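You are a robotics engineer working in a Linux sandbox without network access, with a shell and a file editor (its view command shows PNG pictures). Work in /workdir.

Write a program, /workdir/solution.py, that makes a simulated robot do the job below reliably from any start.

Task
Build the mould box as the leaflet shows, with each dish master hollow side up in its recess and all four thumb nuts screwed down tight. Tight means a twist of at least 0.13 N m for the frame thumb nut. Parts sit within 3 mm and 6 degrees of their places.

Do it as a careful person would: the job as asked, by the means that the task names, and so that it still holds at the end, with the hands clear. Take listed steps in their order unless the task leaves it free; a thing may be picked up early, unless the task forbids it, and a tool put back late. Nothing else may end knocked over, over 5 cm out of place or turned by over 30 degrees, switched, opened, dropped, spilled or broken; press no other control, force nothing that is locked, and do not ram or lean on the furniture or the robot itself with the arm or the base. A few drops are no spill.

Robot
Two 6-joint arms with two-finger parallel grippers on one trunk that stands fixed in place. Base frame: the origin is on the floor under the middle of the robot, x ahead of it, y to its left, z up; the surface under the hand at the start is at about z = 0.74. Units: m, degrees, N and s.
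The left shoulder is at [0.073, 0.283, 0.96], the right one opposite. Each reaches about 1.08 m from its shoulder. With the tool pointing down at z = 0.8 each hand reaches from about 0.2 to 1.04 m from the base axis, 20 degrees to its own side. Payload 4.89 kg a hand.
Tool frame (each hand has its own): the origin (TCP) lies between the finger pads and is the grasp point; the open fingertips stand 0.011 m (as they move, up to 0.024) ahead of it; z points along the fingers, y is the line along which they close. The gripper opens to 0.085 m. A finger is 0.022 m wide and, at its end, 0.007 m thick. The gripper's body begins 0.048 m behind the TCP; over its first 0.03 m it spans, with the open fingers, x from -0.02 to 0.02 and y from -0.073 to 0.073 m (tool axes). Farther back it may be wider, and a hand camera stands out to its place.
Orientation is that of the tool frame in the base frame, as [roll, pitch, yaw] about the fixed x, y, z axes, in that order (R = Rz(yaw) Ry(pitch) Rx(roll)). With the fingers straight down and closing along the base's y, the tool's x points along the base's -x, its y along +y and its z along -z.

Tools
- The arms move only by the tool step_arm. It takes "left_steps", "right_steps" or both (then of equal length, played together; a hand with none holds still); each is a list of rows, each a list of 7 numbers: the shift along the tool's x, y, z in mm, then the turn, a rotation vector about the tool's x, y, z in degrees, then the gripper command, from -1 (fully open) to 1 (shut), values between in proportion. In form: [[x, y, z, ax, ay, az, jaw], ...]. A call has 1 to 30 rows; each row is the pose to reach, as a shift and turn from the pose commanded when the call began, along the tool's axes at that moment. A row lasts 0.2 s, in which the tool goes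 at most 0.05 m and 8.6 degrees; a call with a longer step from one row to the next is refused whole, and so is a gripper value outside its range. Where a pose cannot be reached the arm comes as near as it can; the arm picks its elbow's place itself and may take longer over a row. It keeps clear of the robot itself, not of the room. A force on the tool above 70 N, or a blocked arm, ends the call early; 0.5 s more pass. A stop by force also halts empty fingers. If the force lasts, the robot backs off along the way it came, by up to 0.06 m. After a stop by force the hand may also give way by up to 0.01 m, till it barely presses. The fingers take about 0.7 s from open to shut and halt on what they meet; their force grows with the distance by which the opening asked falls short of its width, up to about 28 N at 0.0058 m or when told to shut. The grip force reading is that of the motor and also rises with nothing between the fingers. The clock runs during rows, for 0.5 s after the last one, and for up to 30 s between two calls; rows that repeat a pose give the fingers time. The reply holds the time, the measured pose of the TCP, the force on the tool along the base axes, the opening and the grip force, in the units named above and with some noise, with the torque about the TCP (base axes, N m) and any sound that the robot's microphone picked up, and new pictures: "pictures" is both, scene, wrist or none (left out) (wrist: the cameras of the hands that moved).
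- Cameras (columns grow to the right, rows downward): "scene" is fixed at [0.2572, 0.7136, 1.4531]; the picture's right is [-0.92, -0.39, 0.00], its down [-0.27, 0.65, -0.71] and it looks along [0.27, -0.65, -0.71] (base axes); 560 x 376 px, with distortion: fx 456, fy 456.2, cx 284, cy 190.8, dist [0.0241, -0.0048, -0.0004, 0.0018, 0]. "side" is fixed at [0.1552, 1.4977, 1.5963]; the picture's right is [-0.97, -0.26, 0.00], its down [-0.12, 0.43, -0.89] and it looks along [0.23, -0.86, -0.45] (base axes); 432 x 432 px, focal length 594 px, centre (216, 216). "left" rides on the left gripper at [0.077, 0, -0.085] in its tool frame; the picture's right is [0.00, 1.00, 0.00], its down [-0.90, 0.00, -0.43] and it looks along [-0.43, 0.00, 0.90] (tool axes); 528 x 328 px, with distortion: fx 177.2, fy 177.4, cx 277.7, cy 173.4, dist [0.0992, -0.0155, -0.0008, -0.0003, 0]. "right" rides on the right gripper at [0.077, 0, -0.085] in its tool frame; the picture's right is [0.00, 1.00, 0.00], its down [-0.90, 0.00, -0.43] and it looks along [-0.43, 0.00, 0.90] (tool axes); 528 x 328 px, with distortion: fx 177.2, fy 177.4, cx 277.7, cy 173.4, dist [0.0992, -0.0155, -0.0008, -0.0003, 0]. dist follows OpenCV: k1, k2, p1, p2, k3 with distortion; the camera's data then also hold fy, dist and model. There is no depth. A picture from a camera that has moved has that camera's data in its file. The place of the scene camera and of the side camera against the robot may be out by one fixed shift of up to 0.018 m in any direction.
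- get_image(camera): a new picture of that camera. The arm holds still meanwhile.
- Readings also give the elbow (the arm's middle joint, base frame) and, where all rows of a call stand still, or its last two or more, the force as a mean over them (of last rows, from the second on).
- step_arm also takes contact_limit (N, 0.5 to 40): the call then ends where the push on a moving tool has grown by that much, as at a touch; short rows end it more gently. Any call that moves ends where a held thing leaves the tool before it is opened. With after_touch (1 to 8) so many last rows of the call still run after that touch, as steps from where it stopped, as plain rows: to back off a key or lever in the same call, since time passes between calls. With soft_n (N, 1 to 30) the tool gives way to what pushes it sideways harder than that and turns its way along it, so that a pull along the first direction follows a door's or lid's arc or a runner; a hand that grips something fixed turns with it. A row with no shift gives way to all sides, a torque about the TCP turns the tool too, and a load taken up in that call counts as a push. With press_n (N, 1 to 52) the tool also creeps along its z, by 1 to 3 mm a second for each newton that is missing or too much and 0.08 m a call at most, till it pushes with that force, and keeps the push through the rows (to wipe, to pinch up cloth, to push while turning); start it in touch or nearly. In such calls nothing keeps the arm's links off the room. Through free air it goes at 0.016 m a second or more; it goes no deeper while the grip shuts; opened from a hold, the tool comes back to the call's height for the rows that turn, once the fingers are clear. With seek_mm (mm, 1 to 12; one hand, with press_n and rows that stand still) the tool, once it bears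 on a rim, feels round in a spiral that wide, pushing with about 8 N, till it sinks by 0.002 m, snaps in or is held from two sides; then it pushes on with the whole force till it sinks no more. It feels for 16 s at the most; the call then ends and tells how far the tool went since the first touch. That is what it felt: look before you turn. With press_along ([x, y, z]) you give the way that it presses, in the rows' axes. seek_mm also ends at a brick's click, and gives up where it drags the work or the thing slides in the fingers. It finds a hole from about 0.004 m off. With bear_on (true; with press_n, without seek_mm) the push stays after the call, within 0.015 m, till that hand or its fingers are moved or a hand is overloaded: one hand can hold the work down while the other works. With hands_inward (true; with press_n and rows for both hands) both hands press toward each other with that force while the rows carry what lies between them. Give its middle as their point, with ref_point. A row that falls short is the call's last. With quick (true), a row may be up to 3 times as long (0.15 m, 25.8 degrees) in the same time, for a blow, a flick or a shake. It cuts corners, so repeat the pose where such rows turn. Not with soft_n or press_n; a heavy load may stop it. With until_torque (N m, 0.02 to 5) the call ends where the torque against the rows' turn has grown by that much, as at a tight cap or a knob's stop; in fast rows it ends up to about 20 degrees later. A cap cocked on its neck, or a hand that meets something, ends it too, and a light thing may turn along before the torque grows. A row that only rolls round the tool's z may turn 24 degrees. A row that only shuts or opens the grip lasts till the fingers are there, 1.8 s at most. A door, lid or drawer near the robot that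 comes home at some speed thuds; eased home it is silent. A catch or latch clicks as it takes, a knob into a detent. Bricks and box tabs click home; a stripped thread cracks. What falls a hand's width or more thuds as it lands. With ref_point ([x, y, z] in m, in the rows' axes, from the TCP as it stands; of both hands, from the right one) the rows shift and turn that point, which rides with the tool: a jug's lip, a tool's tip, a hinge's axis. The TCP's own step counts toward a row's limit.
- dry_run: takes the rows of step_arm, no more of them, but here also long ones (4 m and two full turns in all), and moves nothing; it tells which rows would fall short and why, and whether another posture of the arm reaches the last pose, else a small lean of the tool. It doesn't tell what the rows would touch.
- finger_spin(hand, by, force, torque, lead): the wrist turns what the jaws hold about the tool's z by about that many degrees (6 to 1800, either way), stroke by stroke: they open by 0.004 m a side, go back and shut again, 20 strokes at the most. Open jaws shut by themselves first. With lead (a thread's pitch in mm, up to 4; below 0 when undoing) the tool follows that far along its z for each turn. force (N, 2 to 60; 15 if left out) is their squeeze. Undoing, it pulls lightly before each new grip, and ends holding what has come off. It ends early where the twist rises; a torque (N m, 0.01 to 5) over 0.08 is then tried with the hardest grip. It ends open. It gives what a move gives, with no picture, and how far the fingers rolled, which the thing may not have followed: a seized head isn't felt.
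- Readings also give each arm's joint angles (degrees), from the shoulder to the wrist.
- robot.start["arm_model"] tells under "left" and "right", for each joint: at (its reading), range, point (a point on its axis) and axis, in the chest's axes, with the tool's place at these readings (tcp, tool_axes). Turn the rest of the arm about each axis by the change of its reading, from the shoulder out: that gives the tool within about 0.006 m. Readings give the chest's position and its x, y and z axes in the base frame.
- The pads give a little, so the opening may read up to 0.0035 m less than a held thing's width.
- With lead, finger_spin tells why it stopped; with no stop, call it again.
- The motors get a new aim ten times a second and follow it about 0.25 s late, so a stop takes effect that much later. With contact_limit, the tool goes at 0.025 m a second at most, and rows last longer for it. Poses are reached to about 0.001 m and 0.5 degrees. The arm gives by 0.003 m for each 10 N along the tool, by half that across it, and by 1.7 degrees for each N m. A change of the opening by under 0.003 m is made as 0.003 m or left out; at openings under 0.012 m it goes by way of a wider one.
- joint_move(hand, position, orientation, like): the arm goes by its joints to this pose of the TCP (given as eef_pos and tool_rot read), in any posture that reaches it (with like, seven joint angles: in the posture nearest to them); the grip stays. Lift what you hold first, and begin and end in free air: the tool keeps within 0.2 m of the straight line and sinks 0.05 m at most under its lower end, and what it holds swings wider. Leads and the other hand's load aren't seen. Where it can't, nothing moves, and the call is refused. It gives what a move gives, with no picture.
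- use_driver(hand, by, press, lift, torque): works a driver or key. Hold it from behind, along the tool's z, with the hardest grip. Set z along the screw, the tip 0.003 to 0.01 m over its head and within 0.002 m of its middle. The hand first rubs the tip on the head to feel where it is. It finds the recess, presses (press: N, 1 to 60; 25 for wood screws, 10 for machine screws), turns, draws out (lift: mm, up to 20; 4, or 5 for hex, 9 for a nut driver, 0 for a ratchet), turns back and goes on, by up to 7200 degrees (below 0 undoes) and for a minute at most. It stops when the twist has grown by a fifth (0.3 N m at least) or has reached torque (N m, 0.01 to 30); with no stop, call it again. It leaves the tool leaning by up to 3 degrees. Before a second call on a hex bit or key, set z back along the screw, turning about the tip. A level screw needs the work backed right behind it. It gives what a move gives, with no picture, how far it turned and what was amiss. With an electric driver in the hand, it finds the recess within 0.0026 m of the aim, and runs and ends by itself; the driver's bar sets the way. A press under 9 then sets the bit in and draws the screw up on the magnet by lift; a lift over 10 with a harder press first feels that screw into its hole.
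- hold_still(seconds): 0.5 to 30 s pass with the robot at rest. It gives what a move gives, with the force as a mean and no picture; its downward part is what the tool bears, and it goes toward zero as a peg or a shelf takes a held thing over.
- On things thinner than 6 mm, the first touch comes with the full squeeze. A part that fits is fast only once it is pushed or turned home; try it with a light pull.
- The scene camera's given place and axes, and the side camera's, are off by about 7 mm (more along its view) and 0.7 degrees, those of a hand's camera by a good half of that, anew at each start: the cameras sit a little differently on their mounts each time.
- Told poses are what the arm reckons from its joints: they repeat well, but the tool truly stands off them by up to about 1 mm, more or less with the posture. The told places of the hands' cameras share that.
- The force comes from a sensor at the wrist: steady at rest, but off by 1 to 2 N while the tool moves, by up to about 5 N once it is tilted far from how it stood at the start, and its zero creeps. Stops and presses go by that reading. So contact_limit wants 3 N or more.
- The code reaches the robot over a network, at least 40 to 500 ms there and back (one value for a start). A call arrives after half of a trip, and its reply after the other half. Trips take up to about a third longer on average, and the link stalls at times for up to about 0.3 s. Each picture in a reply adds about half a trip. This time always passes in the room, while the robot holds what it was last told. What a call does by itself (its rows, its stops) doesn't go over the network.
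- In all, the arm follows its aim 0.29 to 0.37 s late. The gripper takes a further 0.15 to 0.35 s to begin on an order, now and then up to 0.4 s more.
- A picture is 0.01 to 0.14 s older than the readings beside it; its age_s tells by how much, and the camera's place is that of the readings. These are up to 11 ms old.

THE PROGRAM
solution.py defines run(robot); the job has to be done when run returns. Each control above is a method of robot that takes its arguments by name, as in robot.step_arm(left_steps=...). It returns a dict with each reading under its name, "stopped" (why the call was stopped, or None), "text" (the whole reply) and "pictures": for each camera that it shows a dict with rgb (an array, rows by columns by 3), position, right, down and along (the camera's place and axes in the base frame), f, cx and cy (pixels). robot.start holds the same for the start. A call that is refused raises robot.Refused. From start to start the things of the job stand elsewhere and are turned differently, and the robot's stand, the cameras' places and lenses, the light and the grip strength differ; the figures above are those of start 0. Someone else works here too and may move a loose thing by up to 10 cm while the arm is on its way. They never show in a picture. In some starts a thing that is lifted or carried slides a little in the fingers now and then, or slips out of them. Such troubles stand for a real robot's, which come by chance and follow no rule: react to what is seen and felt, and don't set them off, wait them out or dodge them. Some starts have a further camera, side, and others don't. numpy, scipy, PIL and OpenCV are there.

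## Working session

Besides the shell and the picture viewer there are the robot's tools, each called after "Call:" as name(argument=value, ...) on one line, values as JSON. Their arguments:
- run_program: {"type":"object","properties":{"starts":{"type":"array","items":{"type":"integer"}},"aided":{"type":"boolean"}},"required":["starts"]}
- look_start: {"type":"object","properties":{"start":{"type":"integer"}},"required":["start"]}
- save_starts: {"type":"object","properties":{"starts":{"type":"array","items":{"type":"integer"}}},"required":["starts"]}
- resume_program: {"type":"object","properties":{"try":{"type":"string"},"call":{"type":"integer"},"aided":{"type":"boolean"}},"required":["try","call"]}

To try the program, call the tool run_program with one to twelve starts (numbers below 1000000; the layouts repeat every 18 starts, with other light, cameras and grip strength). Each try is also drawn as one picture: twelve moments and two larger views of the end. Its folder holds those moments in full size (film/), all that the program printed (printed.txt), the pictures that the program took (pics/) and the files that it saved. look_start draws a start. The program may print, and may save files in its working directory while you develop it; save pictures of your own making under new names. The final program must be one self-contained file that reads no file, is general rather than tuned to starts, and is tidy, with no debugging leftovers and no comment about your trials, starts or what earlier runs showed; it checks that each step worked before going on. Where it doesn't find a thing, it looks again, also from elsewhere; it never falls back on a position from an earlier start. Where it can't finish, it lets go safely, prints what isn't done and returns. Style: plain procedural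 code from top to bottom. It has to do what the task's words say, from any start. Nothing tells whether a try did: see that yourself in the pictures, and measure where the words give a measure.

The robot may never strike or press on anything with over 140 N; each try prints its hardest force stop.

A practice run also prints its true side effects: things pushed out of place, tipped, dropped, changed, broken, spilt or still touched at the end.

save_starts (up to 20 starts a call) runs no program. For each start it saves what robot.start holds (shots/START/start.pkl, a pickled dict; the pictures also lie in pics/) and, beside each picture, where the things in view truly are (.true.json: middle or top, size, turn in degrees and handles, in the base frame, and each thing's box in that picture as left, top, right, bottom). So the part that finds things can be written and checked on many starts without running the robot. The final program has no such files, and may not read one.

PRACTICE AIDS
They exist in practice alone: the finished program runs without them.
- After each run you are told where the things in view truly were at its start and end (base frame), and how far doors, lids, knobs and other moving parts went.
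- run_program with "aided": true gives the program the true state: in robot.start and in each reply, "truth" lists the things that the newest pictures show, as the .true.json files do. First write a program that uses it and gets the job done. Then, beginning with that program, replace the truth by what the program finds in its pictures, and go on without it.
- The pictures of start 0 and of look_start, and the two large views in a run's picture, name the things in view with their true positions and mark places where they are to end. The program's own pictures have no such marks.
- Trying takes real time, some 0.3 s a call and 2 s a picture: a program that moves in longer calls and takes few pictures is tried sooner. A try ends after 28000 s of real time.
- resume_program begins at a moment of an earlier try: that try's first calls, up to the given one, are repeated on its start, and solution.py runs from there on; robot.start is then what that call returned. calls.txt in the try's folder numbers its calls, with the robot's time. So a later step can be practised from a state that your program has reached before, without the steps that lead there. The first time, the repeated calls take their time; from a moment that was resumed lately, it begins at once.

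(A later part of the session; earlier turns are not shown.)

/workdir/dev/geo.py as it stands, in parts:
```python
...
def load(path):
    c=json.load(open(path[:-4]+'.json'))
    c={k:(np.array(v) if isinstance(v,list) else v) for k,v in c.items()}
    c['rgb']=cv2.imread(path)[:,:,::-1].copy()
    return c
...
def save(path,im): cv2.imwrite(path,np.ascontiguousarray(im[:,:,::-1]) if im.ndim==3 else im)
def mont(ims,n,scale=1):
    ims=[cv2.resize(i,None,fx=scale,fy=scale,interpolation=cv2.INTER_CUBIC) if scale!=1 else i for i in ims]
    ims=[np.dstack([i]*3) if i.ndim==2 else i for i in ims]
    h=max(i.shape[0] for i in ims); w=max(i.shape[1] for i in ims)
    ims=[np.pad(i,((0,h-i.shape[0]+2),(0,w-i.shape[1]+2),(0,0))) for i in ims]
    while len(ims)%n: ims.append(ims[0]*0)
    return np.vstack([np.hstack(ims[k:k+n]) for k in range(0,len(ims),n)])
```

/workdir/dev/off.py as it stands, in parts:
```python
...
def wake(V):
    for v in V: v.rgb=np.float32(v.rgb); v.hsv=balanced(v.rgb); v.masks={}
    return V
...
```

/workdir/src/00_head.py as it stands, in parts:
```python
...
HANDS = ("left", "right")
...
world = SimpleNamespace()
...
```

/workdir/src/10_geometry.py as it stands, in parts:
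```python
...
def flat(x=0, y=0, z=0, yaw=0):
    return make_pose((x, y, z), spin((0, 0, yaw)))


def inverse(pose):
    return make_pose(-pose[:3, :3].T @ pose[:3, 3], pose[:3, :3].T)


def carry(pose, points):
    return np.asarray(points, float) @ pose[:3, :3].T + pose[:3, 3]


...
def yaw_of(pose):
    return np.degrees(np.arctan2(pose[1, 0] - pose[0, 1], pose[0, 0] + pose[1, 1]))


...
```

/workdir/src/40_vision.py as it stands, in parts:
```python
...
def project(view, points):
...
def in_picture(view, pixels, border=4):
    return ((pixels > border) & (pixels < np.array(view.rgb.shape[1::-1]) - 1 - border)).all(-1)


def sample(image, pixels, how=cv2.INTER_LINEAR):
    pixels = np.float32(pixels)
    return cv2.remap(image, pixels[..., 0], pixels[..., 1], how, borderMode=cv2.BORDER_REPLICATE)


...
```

```bash
cd /workdir && ls runs | tail -20 && ls runs/009_start4 | head && cut -c1-170 runs/009_start4/notes.txt | head -120; nproc
```

```text
006_start17
007_start1
007_start11
007_start15
007_start16
007_start2
007_start3
007_start5
007_start6
007_start8
007_start9
008_start11
008_start17
008_start3
008_start6
008_start8
008_start9
009_start4
010_start4
011_start4
calls.txt
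film
film.png
log.pkl
notes.txt
pics
printed.txt
solution.py
   78 base [617.2  16.2 770.5] -91.63453985604734 0.07089331211380652 22
  115 plan round dish left cost 5 open 62 width 46.7 heading 8 lean 0 -> heading -2 [658.3  55.1 776.5]
  119   look 26 held [-1.   0.2  0.7  0.1 -0.6  0. ] 0.83 base [-0.1 -0.1  0.5 -0.   0.  -0.1] 0.67
  121   look 27 held [-1.   0.2  0.8  0.2 -0.8  0. ] 0.84 base [-0.1  0.1  0.3 -0.  -0.  -0.2] 0.64
  124    stop: stopped in row 5 (left hand): the force on the tool changed by as much as was asked; the commanded pose now lies on the row's line, as far along as th
  124   insert [0. 0.] 3.00 [ 0.   0.  -0.5]
  126    stop: stopped in row 5 (left hand): the force on the tool changed by as much as was asked; the commanded pose now lies on the row's line, as far along as th
  126   insert [ 0.8 -0. ] 1.00 [-0.7  0.1 -0.5]
  133   placed [ 0.1  0.1  0.3  0.  -0.   0. ] 0.85 [-0.4  0.2 -0.4]
  151 plan hexagonal dish left cost 8 open 60 width 44.0 heading -56 lean 0 -> heading -2 [656.  -24.9 776.6]
  155   look 31 held [-0.8  0.2  0.6  0.1 -0.9 -0.1] 0.80 base [-0.1  0.3  1.  -0.   0.  -0.1] 0.72
  157   look 32 held [-0.8  0.2  0.7  0.1 -1.  -0.1] 0.81 base [-0.2  0.5  1.1 -0.   0.1 -0.1] 0.67
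  160    stop: stopped in row 5 (left hand): the force on the tool changed by as much as was asked; the commanded pose now lies on the row's line, as far along as th
  160   insert [0. 0.] -0.05 [ 0.2 -0.2  0.4]
  166   placed [ 0.1 -0.5  0.2  0.1 -0.   0.1] 0.84 [-0.3  0.4 -0.1]
  185 plan square dish left cost 6 open 56 width 40.0 heading 18 lean 0 -> heading -2 [578.3  57.3 776.5]
  189   look 36 held [-0.6  0.6  0.1  0.1 -1.   0.1] 0.74 base [ 0.2  0.1  0.9  0.  -0.  -0. ] 0.69
  190   look 37 held [-0.8  0.9  0.5  0.1 -1.   0.2] 0.73 base [-0.1 -0.2  1.1  0.  -0.1  0. ] 0.67
  194    stop: stopped in row 5 (left hand): the force on the tool changed by as much as was asked; the commanded pose now lies on the row's line, as far along as th
  194   insert [0. 0.] 0.16 [-0.4  0.   0.2]
  200   placed [ 0.2 -0.2  0.3  0.1 -0.  -0.4] 0.79 [-0.2 -0.1 -0.3]
  218 plan triangular dish left cost 8 open 58 width 42.0 heading 48 lean 0 -> heading -2 [573.9 -29.1 776.6]
  221   look 41 held [-0.8 -0.3  0.2  0.1 -2.  -0. ] 0.77 base [ 0.1 -0.   0.7 -0.  -0.  -0. ] 0.70
  223   look 42 held [-0.8 -0.3  0.4  0.2 -2.1 -0. ] 0.79 base [ 0.1  0.2  0.8 -0.  -0.1 -0.1] 0.68
  226    stop: stopped in row 5 (left hand): the force on the tool changed by as much as was asked; the commanded pose now lies on the row's line, as far along as th
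  226   insert [0. 0.] 0.81 [-0.1 -0.2  1.1]
  232   placed [-0.1  0.  -0.2  0.1 -0.1 -0.6] 0.82 [-0.2 -0.4 -0.2]
  252 plan orange divider right cost 15 open 22 width 6.0 heading 89 lean 0 -> heading 88 [617.2  16.2 787.5]
  255   look 46 held [-0.3 -0.1 -0.1 -0.   0.  -0.2] 0.86 base [-0.   0.   0.3  0.1  0.   0. ] 0.75
  257   look 47 held [-0.2 -0.2 -0.2 -0.1  0.2 -0.2] 0.87 base [ 0.2 -0.2  0.5  0.1  0.   0. ] 0.72
  260    stop: stopped in row 4 (right hand): the force on the tool changed by as much as was asked; the commanded pose now lies on the row's line, as far along as t
  260   insert [0. 0.] 0.26 [0.5 0.6 1.3]
  266   placed [0.  0.2 0.  0.  0.  0.3] 0.91 [ 0.4 -0.1 -1. ]
  287 plan teal divider right cost 11 open 22 width 6.0 heading 88 lean 0 -> heading -2 [617.2  16.2 787.5]
  292   look 51 held [ 0.  -0.8  0.1 -0.3  0.1  0.2] 0.89 base [ 0.3 -0.5 -0.3  0.  -0.   0. ] 0.78
  294   look 52 held [ 0.  -0.8  0.1 -0.3  0.2  0.2] 0.89 base [-0.  -0.1  0.2  0.  -0.  -0. ] 0.78
  299    stop: stopped in row 16 (right hand): the force on the tool changed by as much as was asked; the commanded pose now lies on the row's line, as far along as 
  299   insert [0. 0.] 0.10 [-0.2  0.8  1.1]
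  305   placed [0.2 0.3 0.  0.  0.  0.1] 0.92 [ 0.6  0.1 -0.1]
  324 plan post right cost 3 open 42 width 26.0 heading -38 lean 0 -> heading -2 [699.7 -71.2 793.7]
  327   look 56 held [-0.7  0.4  0.5  0.1 -0.4  0.1] 0.64 base [-0.1 -0.1  0.3 -0.   0.1 -0. ] 0.78
  329   look 57 held [-0.8  0.5  0.8  0.2 -0.3  0.2] 0.64 base [ 0.1 -0.1  0.4 -0.   0.1 -0. ] 0.77
  332    stop: stopped in row 4 (right hand): the force on the tool changed by as much as was asked; the commanded pose now lies on the row's line, as far along as t
  332   insert [0. 0.] 64.81 [ 1.8  1.3 -0.8]
  336    stop: stopped in row 8 (right hand): the force on the tool changed by as much as was asked; the commanded pose now lies on the row's line, as far along as t
  336   insert [ 0.8 -0. ] 53.41 [ 1.4  0.6 -0.1]
  338    stop: stopped in row 4 (right hand): the force on the tool changed by as much as was asked; the commanded pose now lies on the row's line, as far along as t
  338   insert [0.  0.8] 65.61 [1.1 0.1 0. ]
  341    stop: stopped in row 4 (right hand): the force on the tool changed by as much as was asked; the commanded pose now lies on the row's line, as far along as t
  341   insert [-0.8  0. ] 66.41 [0.9 0.3 0.6]
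  344    stop: stopped in row 5 (right hand): the force on the tool changed by as much as was asked; the commanded pose now lies on the row's line, as far along as t
  344   insert [-0.  -0.8] 64.81 [ 0.9  0.  -1.2]
  351    stop: stopped in row 1 (right hand): the force on the tool changed by as much as was asked; the commanded pose now lies on the row's line, as far along as t
  351   insert [1.5 0.6] -1.19 [ 0.1 -0.2  1.2]
  358   placed [ 0.2 -0.3 -0.  -0.1 -0.  -0.3] 0.75 [ 0.2 -0.1 -0.4]
  375 plan post right cost 1 open 42 width 26.0 heading -14 lean 0 -> heading -2 [534.6 103.6 793.4]
  378   look 61 held [-0.4 -0.3  0.3 -0.1 -0.6  0.2] 0.61 base [-0.4  0.1  0.3  0.   0.  -0.1] 0.77
  380   look 62 held [-0.6 -0.3  0.6 -0.3 -0.5  0.4] 0.59 base [-0.1 -0.5  0.4  0.   0.  -0.1] 0.77
  388    stop: stopped in row 1 (right hand): the force on the tool changed by as much as was asked; the commanded pose now lies on the row's line, as far along as t
  388   insert [0. 0.] -0.26 [0.6 0.5 1. ]
  394   placed [ 0.3 -0.4  0.  -0.  -0.   0. ] 0.77 [ 0.3 -0.2  0.1]
  412 plan post right cost 0 open 42 width 26.0 heading -1 lean 0 -> heading -2 [529.8 -66.3 793.6]
  414   look 66 held [-0.1 -0.3  0.5 -0.1 -0.5  0. ] 0.62 base [ 0.4 -0.1  0.4  0.   0.  -0.2] 0.79
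  416   look 67 held [-0.3 -0.1  0.9 -0.2 -0.4  0.3] 0.60 base [ 0.2 -0.1  0.6  0.   0.  -0.1] 0.78
  424    stop: stopped in row 24 (right hand): the force on the tool changed by as much as was asked; the commanded pose now lies on the row's line, as far along as 
  424   insert [0. 0.] 0.32 [ 1.1 -0.3 -0.6]
  430   placed [ 0.6 -0.2  0.  -0.1  0.2 -1.1] 0.73 [-0.1  0.5 -0.2]
  450 plan post left cost 14 open 42 width 26.4 heading 24 lean 0 -> heading -2 [704.6  98.8 793.5]
  454   look 71 held [-1.5  0.2  0.3  0.4 -0.6 -0. ] 0.63 base [-0.2  0.   0.8  0.   0.   0.1] 0.77
  456   look 72 held [-1.5  0.2  0.4  0.6 -0.6 -0. ] 0.59 base [-0.4  0.1  0.7  0.   0.1  0.1] 0.76
  459    stop: stopped in row 5 (left hand): the force on the tool changed by as much as was asked; the commanded pose now lies on the row's line, as far along as th
  459   insert [0. 0.] 63.00 [ 0.  -0.1 -0.4]
  461    stop: stopped in row 4 (left hand): the force on the tool changed by as much as was asked; the commanded pose now lies on the row's line, as far along as th
  461   insert [ 0.8 -0. ] 66.10 [ 1.3 -0.2  0.2]
  464    stop: stopped in row 4 (left hand): the force on the tool changed by as much as was asked; the commanded pose now lies on the row's line, as far along as th
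  464   insert [0.  0.8] 66.10 [ 0.3 -1.2  0.6]
  466    stop: stopped in row 3 (left hand): the force on the tool changed by as much as was asked; the commanded pose now lies on the row's line, as far along as th
  466   insert [-0.8  0. ] 67.90 [ 0.1 -0.4 -0.1]
  468    stop: stopped in row 4 (left hand): the force on the tool changed by as much as was asked; the commanded pose now lies on the row's line, as far along as th
  468   insert [-0.  -0.8] 66.30 [0.1 0.1 0. ]
  471    stop: stopped in row 7 (left hand): the force on the tool changed by as much as was asked; the commanded pose now lies on the row's line, as far along as th
  471   insert [1.5 0.6] 57.20 [ 0.6 -0.9 -0.5]
  474    stop: stopped in row 4 (left hand): the force on the tool changed by as much as was asked; the commanded pose now lies on the row's line, as far along as th
  474   insert [0.6 1.5] 66.20 [-0.2 -0.9 -0.2]
  476    stop: stopped in row 3 (left hand): the force on the tool changed by as much as was asked; the commanded pose now lies on the row's line, as far along as th
  476   insert [-0.6  1.5] 68.00 [-0.4 -0.3  0.7]
  479    stop: stopped in row 3 (left hand): the force on the tool changed by as much as was asked; the commanded pose now lies on the row's line, as far along as th
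  479   insert [-1.5  0.6] 67.90 [-0.4 -0.4  0.5]
  481    stop: stopped in row 3 (left hand): the force on the tool changed by as much as was asked; the commanded pose now lies on the row's line, as far along as th
  481   insert [-1.5 -0.6] 68.10 [-0.4 -0.5  1. ]
  484    stop: stopped in row 4 (left hand): the force on the tool changed by as much as was asked; the commanded pose now lies on the row's line, as far along as th
  484   insert [-0.6 -1.5] 65.40 [-0.1 -0.6 -0.4]
  486    stop: stopped in row 4 (left hand): the force on the tool changed by as much as was asked; the commanded pose now lies on the row's line, as far along as th
  486   insert [ 0.6 -1.5] 66.70 [0.1 0.  0. ]
  493    stop: stopped in row 24 (left hand): the force on the tool changed by as much as was asked; the commanded pose now lies on the row's line, as far along as t
  493   insert [ 1.5 -0.6] -0.30 [-0.4  0.3  0.3]
  499   placed [ 0.5 -0.3 -0.1  0.1  0.   0.4] 0.71 [-0.2 -0.6 -0.4]
  518 plan wall right cost 11 open 22 width 6.0 heading 88 lean 0 -> heading -2 [614.8 -68.7 795.6]
  522   look 76 held [-0.6  0.1 -0.   0.2  0.2 -0.1] 0.86 base [-0.2 -0.   0.5  0.   0.  -0. ] 0.78
  524   look 77 held [-0.5  0.   0.   0.4  0.4 -0.1] 0.84 base [ 0.2  0.   0.6  0.  -0.  -0. ] 0.76
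  530    stop: stopped in row 19 (right hand): the force on the tool changed by as much as was asked; the commanded pose now lies on the row's line, as far along as 
  530   insert [0. 0.] -1.47 [0.4 0.6 0.4]
  537   placed [ 0.   0.3 -0.1 -0.  -0.   0.2] 0.87 [ 0.5  0.5 -0.7]
  553 plan wall right cost 11 open 22 width 6.0 heading 88 lean 0 -> heading -2 [619.6 101.2 795.5]
  557   look 81 held [-0.5  0.2 -0.   0.3  0.2 -0.1] 0.84 base [ 0.2 -0.7 -0.5  0.  -0.  -0. ] 0.77
  559   look 82 held [-0.4  0.2 -0.1  0.3  0.4 -0. ] 0.85 base [ 0.1 -0.6 -0.8  0.1  0.  -0.1] 0.75
  565    stop: stopped in row 19 (right hand): the force on the tool changed by as much as was asked; the commanded pose now lies on the row's line, as far along as 
  565   insert [0. 0.] 0.95 [0.2 0.6 0.9]
  572   placed [-0.2  0.4 -0.   0.  -0.  -0.5] 0.86 [-0.5  0.1 -0.6]
  589 plan wall right cost 19 open 22 width 6.0 heading 88 lean 0 -> heading 88 [532.2  18.7 795.5]
  592   look 86 held [-0.  -0.3 -0.2 -0.1  0.7 -0.1] 0.87 base [ 0.2 -0.  -0.4 -0.   0.1 -0.1] 0.79
  594   look 87 held [-0.  -0.3 -0.3 -0.1  1.2 -0.1] 0.82 base [ 0.4 -0.3 -0.3 -0.   0.1 -0. ] 0.78
  600    stop: stopped in row 19 (right hand): the force on the tool changed by as much as was asked; the commanded pose now lies on the row's line, as far along as 
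  600   insert [0. 0.] 0.94 [-0.3  0.3 -1. ]
  607   placed [-0.4 -0.4 -0.   0.  -0.   0.2] 0.83 [-0.4  0.3 -0.4]
  623 plan wall right cost 20 open 22 width 6.0 heading 88 lean 0 -> heading 88 [702.1  13.8 795.6]
  627   look 91 held [-0.  -0.4 -0.  -0.1  0.1  0. ] 0.81 base [ 0.4 -0.3  0.5 -0.  -0.  -0.1] 0.75
  629   look 92 held [ 0.2 -0.4 -0.1 -0.1  0.1  0. ] 0.83 base [ 0.2 -0.1  0.8 -0.  -0.  -0.1] 0.73
  635    stop: stopped in row 19 (right hand): the force on the tool changed by as much as was asked; the commanded pose now lies on the row's line, as far along as 
  635   insert [0. 0.] -1.40 [-0.4  0.1  0.4]
2
```

View /workdir/start0/pics/000_scene.png

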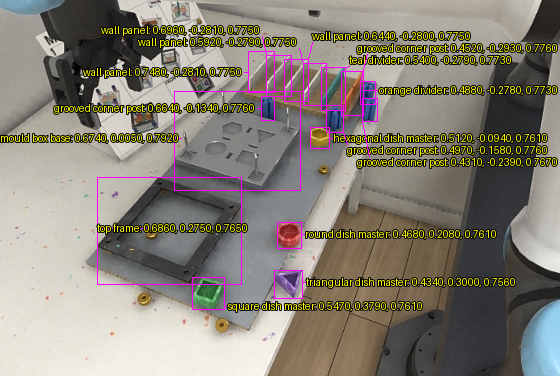

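```bash
cd /workdir && cut -c1-150 runs/009_start4/notes.txt | tail -8; cut -c1-260 runs/011_start4/notes.txt | tail -22; tail -5 runs/009_start4/calls.txt | cut -c1-200; python3 - <<'E'
import pickle
V,M,TH=pickle.load(open('/workdir/runs/009_start4/log.pkl','rb'))
print(V[-1].truth[:3])
E
```

```text
  635   insert [0. 0.] -1.40 [-0.4  0.1  0.4]
  642   placed [-0.4  0.4 -0.  -0.  -0.  -0.5] 0.77 [ 0.  -0.2  0. ]
  661 plan frame left cost 1 open 40 width 24.0 heading -2 lean 0 -> heading -2 [617.2  16.3 824.5]
  664   look 96 held [-0.3  0.1 -0.7  0.4 -0.3  0.1] 0.76 base [-0.  -0.4  0.4  0.  -0.   0.1] 0.72
  666   look 97 held [-0.3  0.  -0.7  0.4 -0.3  0. ] 0.76 base [-0.7  0.1  1.7 -0.   0.   0.1] 0.71
  670    stop: stopped in row 7 (left hand): the force on the tool changed by as much as was asked; the commanded pose now lies on the row's line, as 
  670   insert [0. 0.] -0.74 [-0.1  0.3  0.6]
  676   placed [ 0.4 -0.2 -0.3 -0.1  0.1  0.1] 0.79 [-0.3 -0.1 -0.1]
  696 plan nut left cost 10 open 38 width 21.6 heading -11 lean 0 -> heading -2 [534.6 103.7 834.4]
  700   look 2 held [-0.7  0.2 -0.1  0.  -0.7 -0. ] 0.56 base [-0.1 -0.3  1.2 -0.  -0.   0.1] 0.73
  703    stop: stopped in row 6 (left hand): the force on the tool changed by as much as was asked; the commanded pose now lies on the row's line, as far along as th
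  703 touch 5.201292395484302 [-0.7  0.   0.2]
  710 spin 60 [0.5 0.3 5. ] 20 40.2 0.06, -0.01, 0.02] | left_gripper_width: 0.0324 | left_gripper_force: 0.0 | fingers rolled: 60.0 | strokes: 1
  721 spin 150 [0.3 1.  4.5] -70 -50.1 [0.07, 0.01, 0.01] | left_gripper_width: 0.0324 | left_gripper_force: 0.1 | fingers rolled: 150.0 | strokes: 2
  735 spin 170 [0.3 0.8 4.2] -90 -70.0  [0.07, 0.0, 0.01] | left_gripper_width: 0.0324 | left_gripper_force: 0.2 | fingers rolled: 170.0 | strokes: 2
  750 spin 200 [0.4 0.6 3.9] -120 -100.2 0.06, -0.03, 0.02] | left_gripper_width: 0.0328 | left_gripper_force: 0.0 | fingers rolled: 200.0 | strokes: 2
  777 spin 340 [0.6 0.5 3.3] -80 -60.6  [0.07, -0.03, 0.02] | left_gripper_width: 0.0328 | left_gripper_force: 0.1 | fingers rolled: 340.0 | strokes: 3
  814 spin 600 [0.7 0.4 1.9] -160 -140.2 [0.03, 0.0, 0.02] | left_gripper_width: 0.0335 | left_gripper_force: 0.1 | fingers rolled: 600.0 | strokes: 4
  860    stop: the twist at the wrist rose to the torque asked for
  860 spin 900 [1.  0.8 0.9] -13 6.6 01, -0.04, 0.02] | left_gripper_width: 0.0324 | left_gripper_force: 0.1 | fingers rolled: 431.0 | strokes: 5 | stopped: the twist at the wrist rose to the torque asked for
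  876    stop: the twist at the wrist rose to the torque asked for
  876 spin 100 [0.6 1.1 1. ] 76 96.1  [0.05, 0.01, 0.01] | left_gripper_width: 0.0324 | left_gripper_force: 0.1 | fingers rolled: 0.0 | strokes: 2 | stopped: the twist at the wrist rose to the torque asked for
  880 twist 79.6 [0.05, 0.02, 0.1] None
  881 twist 79.3 [0.06, 0.0, 0.1] None
  882 twist 78.8 [0.07, -0.06, 0.13] None
  884 twist 78.29999999999998 [-0.02, 0.01, 0.13] None
  885 twist 77.8 [0.04, 0.02, 0.17] None
  887 twist 77.00078541451226 [0.07, 0.07, 0.16] None
  888 twist 76.7007854145123 [0.08, -0.02, 0.18] None
  889 twist 76.40078541451228 [0.05, 0.0, 0.22] None
436 671.1 s step_arm
437 672.7 s step_arm
438 674.3 s step_arm
439 676.1 s step_arm
440 676.2 s get_image
[{'name': 'mould box base', 'centre': [0.617, 0.016, 0.792], 'size': [0.216, 0.216, 0.087], 'yaw': -92.0, 'tilt': 0, 'foot_top_z': [0.749, 0.835]}, {'name': 'round dish master', 'centre': [0.658, 0.055, 0.778], 'size': [0.046, 0.046, 0.024], 'yaw': -100.0, 'tilt': 0, 'foot_top_z': [0.766, 0.79]}, {'name': 'hexagonal dish master', 'centre': [0.656, -0.025, 0.778], 'size': [0.044, 0.051, 0.024], 'yaw': 28.0, 'tilt': 0, 'foot_top_z': [0.766, 0.79]}]
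```

```bash
cd /workdir && cat > tmp/b.py <<'E'
exec(open('dev/off.py').read())
V,world.mount,TH=pickle.load(open('runs/009_start4/log.pkl','rb')); wake(V); world.doubt={h:2.0 for h in HANDS}
mat=[p for k,p,s in TH if k=='mat'][0]
fr=[t for t in V[0].truth+V[1].truth+V[2].truth+V[3].truth if 'frame' in t['name']][0]; print(fr, mat[:3,3], yaw_of(mat))
F=flat(*(1000*np.array(fr['centre'])),fr['yaw'])
print(inverse(mat)@F)
ims=[]
for r in ('009','010','011'):
  W,_,_=pickle.load(open(f'runs/{r}_start4/log.pkl','rb')); wake(W)
  for v in (W[-3:] if r=='009' else W):
    x,y=np.meshgrid(np.arange(-130,130,.7),np.arange(-130,130,.7)); P=carry(F,np.dstack([x,y,np.full(x.shape,-4.)]))
    px=project(v,P)
    if in_picture(v,px).mean()>0.8: ims.append(np.uint8(sample(v.rgb,px)))
print(len(ims)); save('tmp/a.png',mont(ims[:6],3))
E
python3 tmp/b.py
```

```text
{'name': 'top frame', 'centre': [0.633, 0.286, 0.765], 'size': [0.2, 0.2, 0.008], 'yaw': -92.0, 'tilt': 0, 'foot_top_z': [0.761, 0.769]} [564.   17.5 748.8] -1.7018962370752613
[[ -0.    1.    0.   61. ]
 [ -1.   -0.    0.  270.5]
 [  0.   -0.    1.   16.1]
 [  0.    0.    0.    1. ]]
10
```

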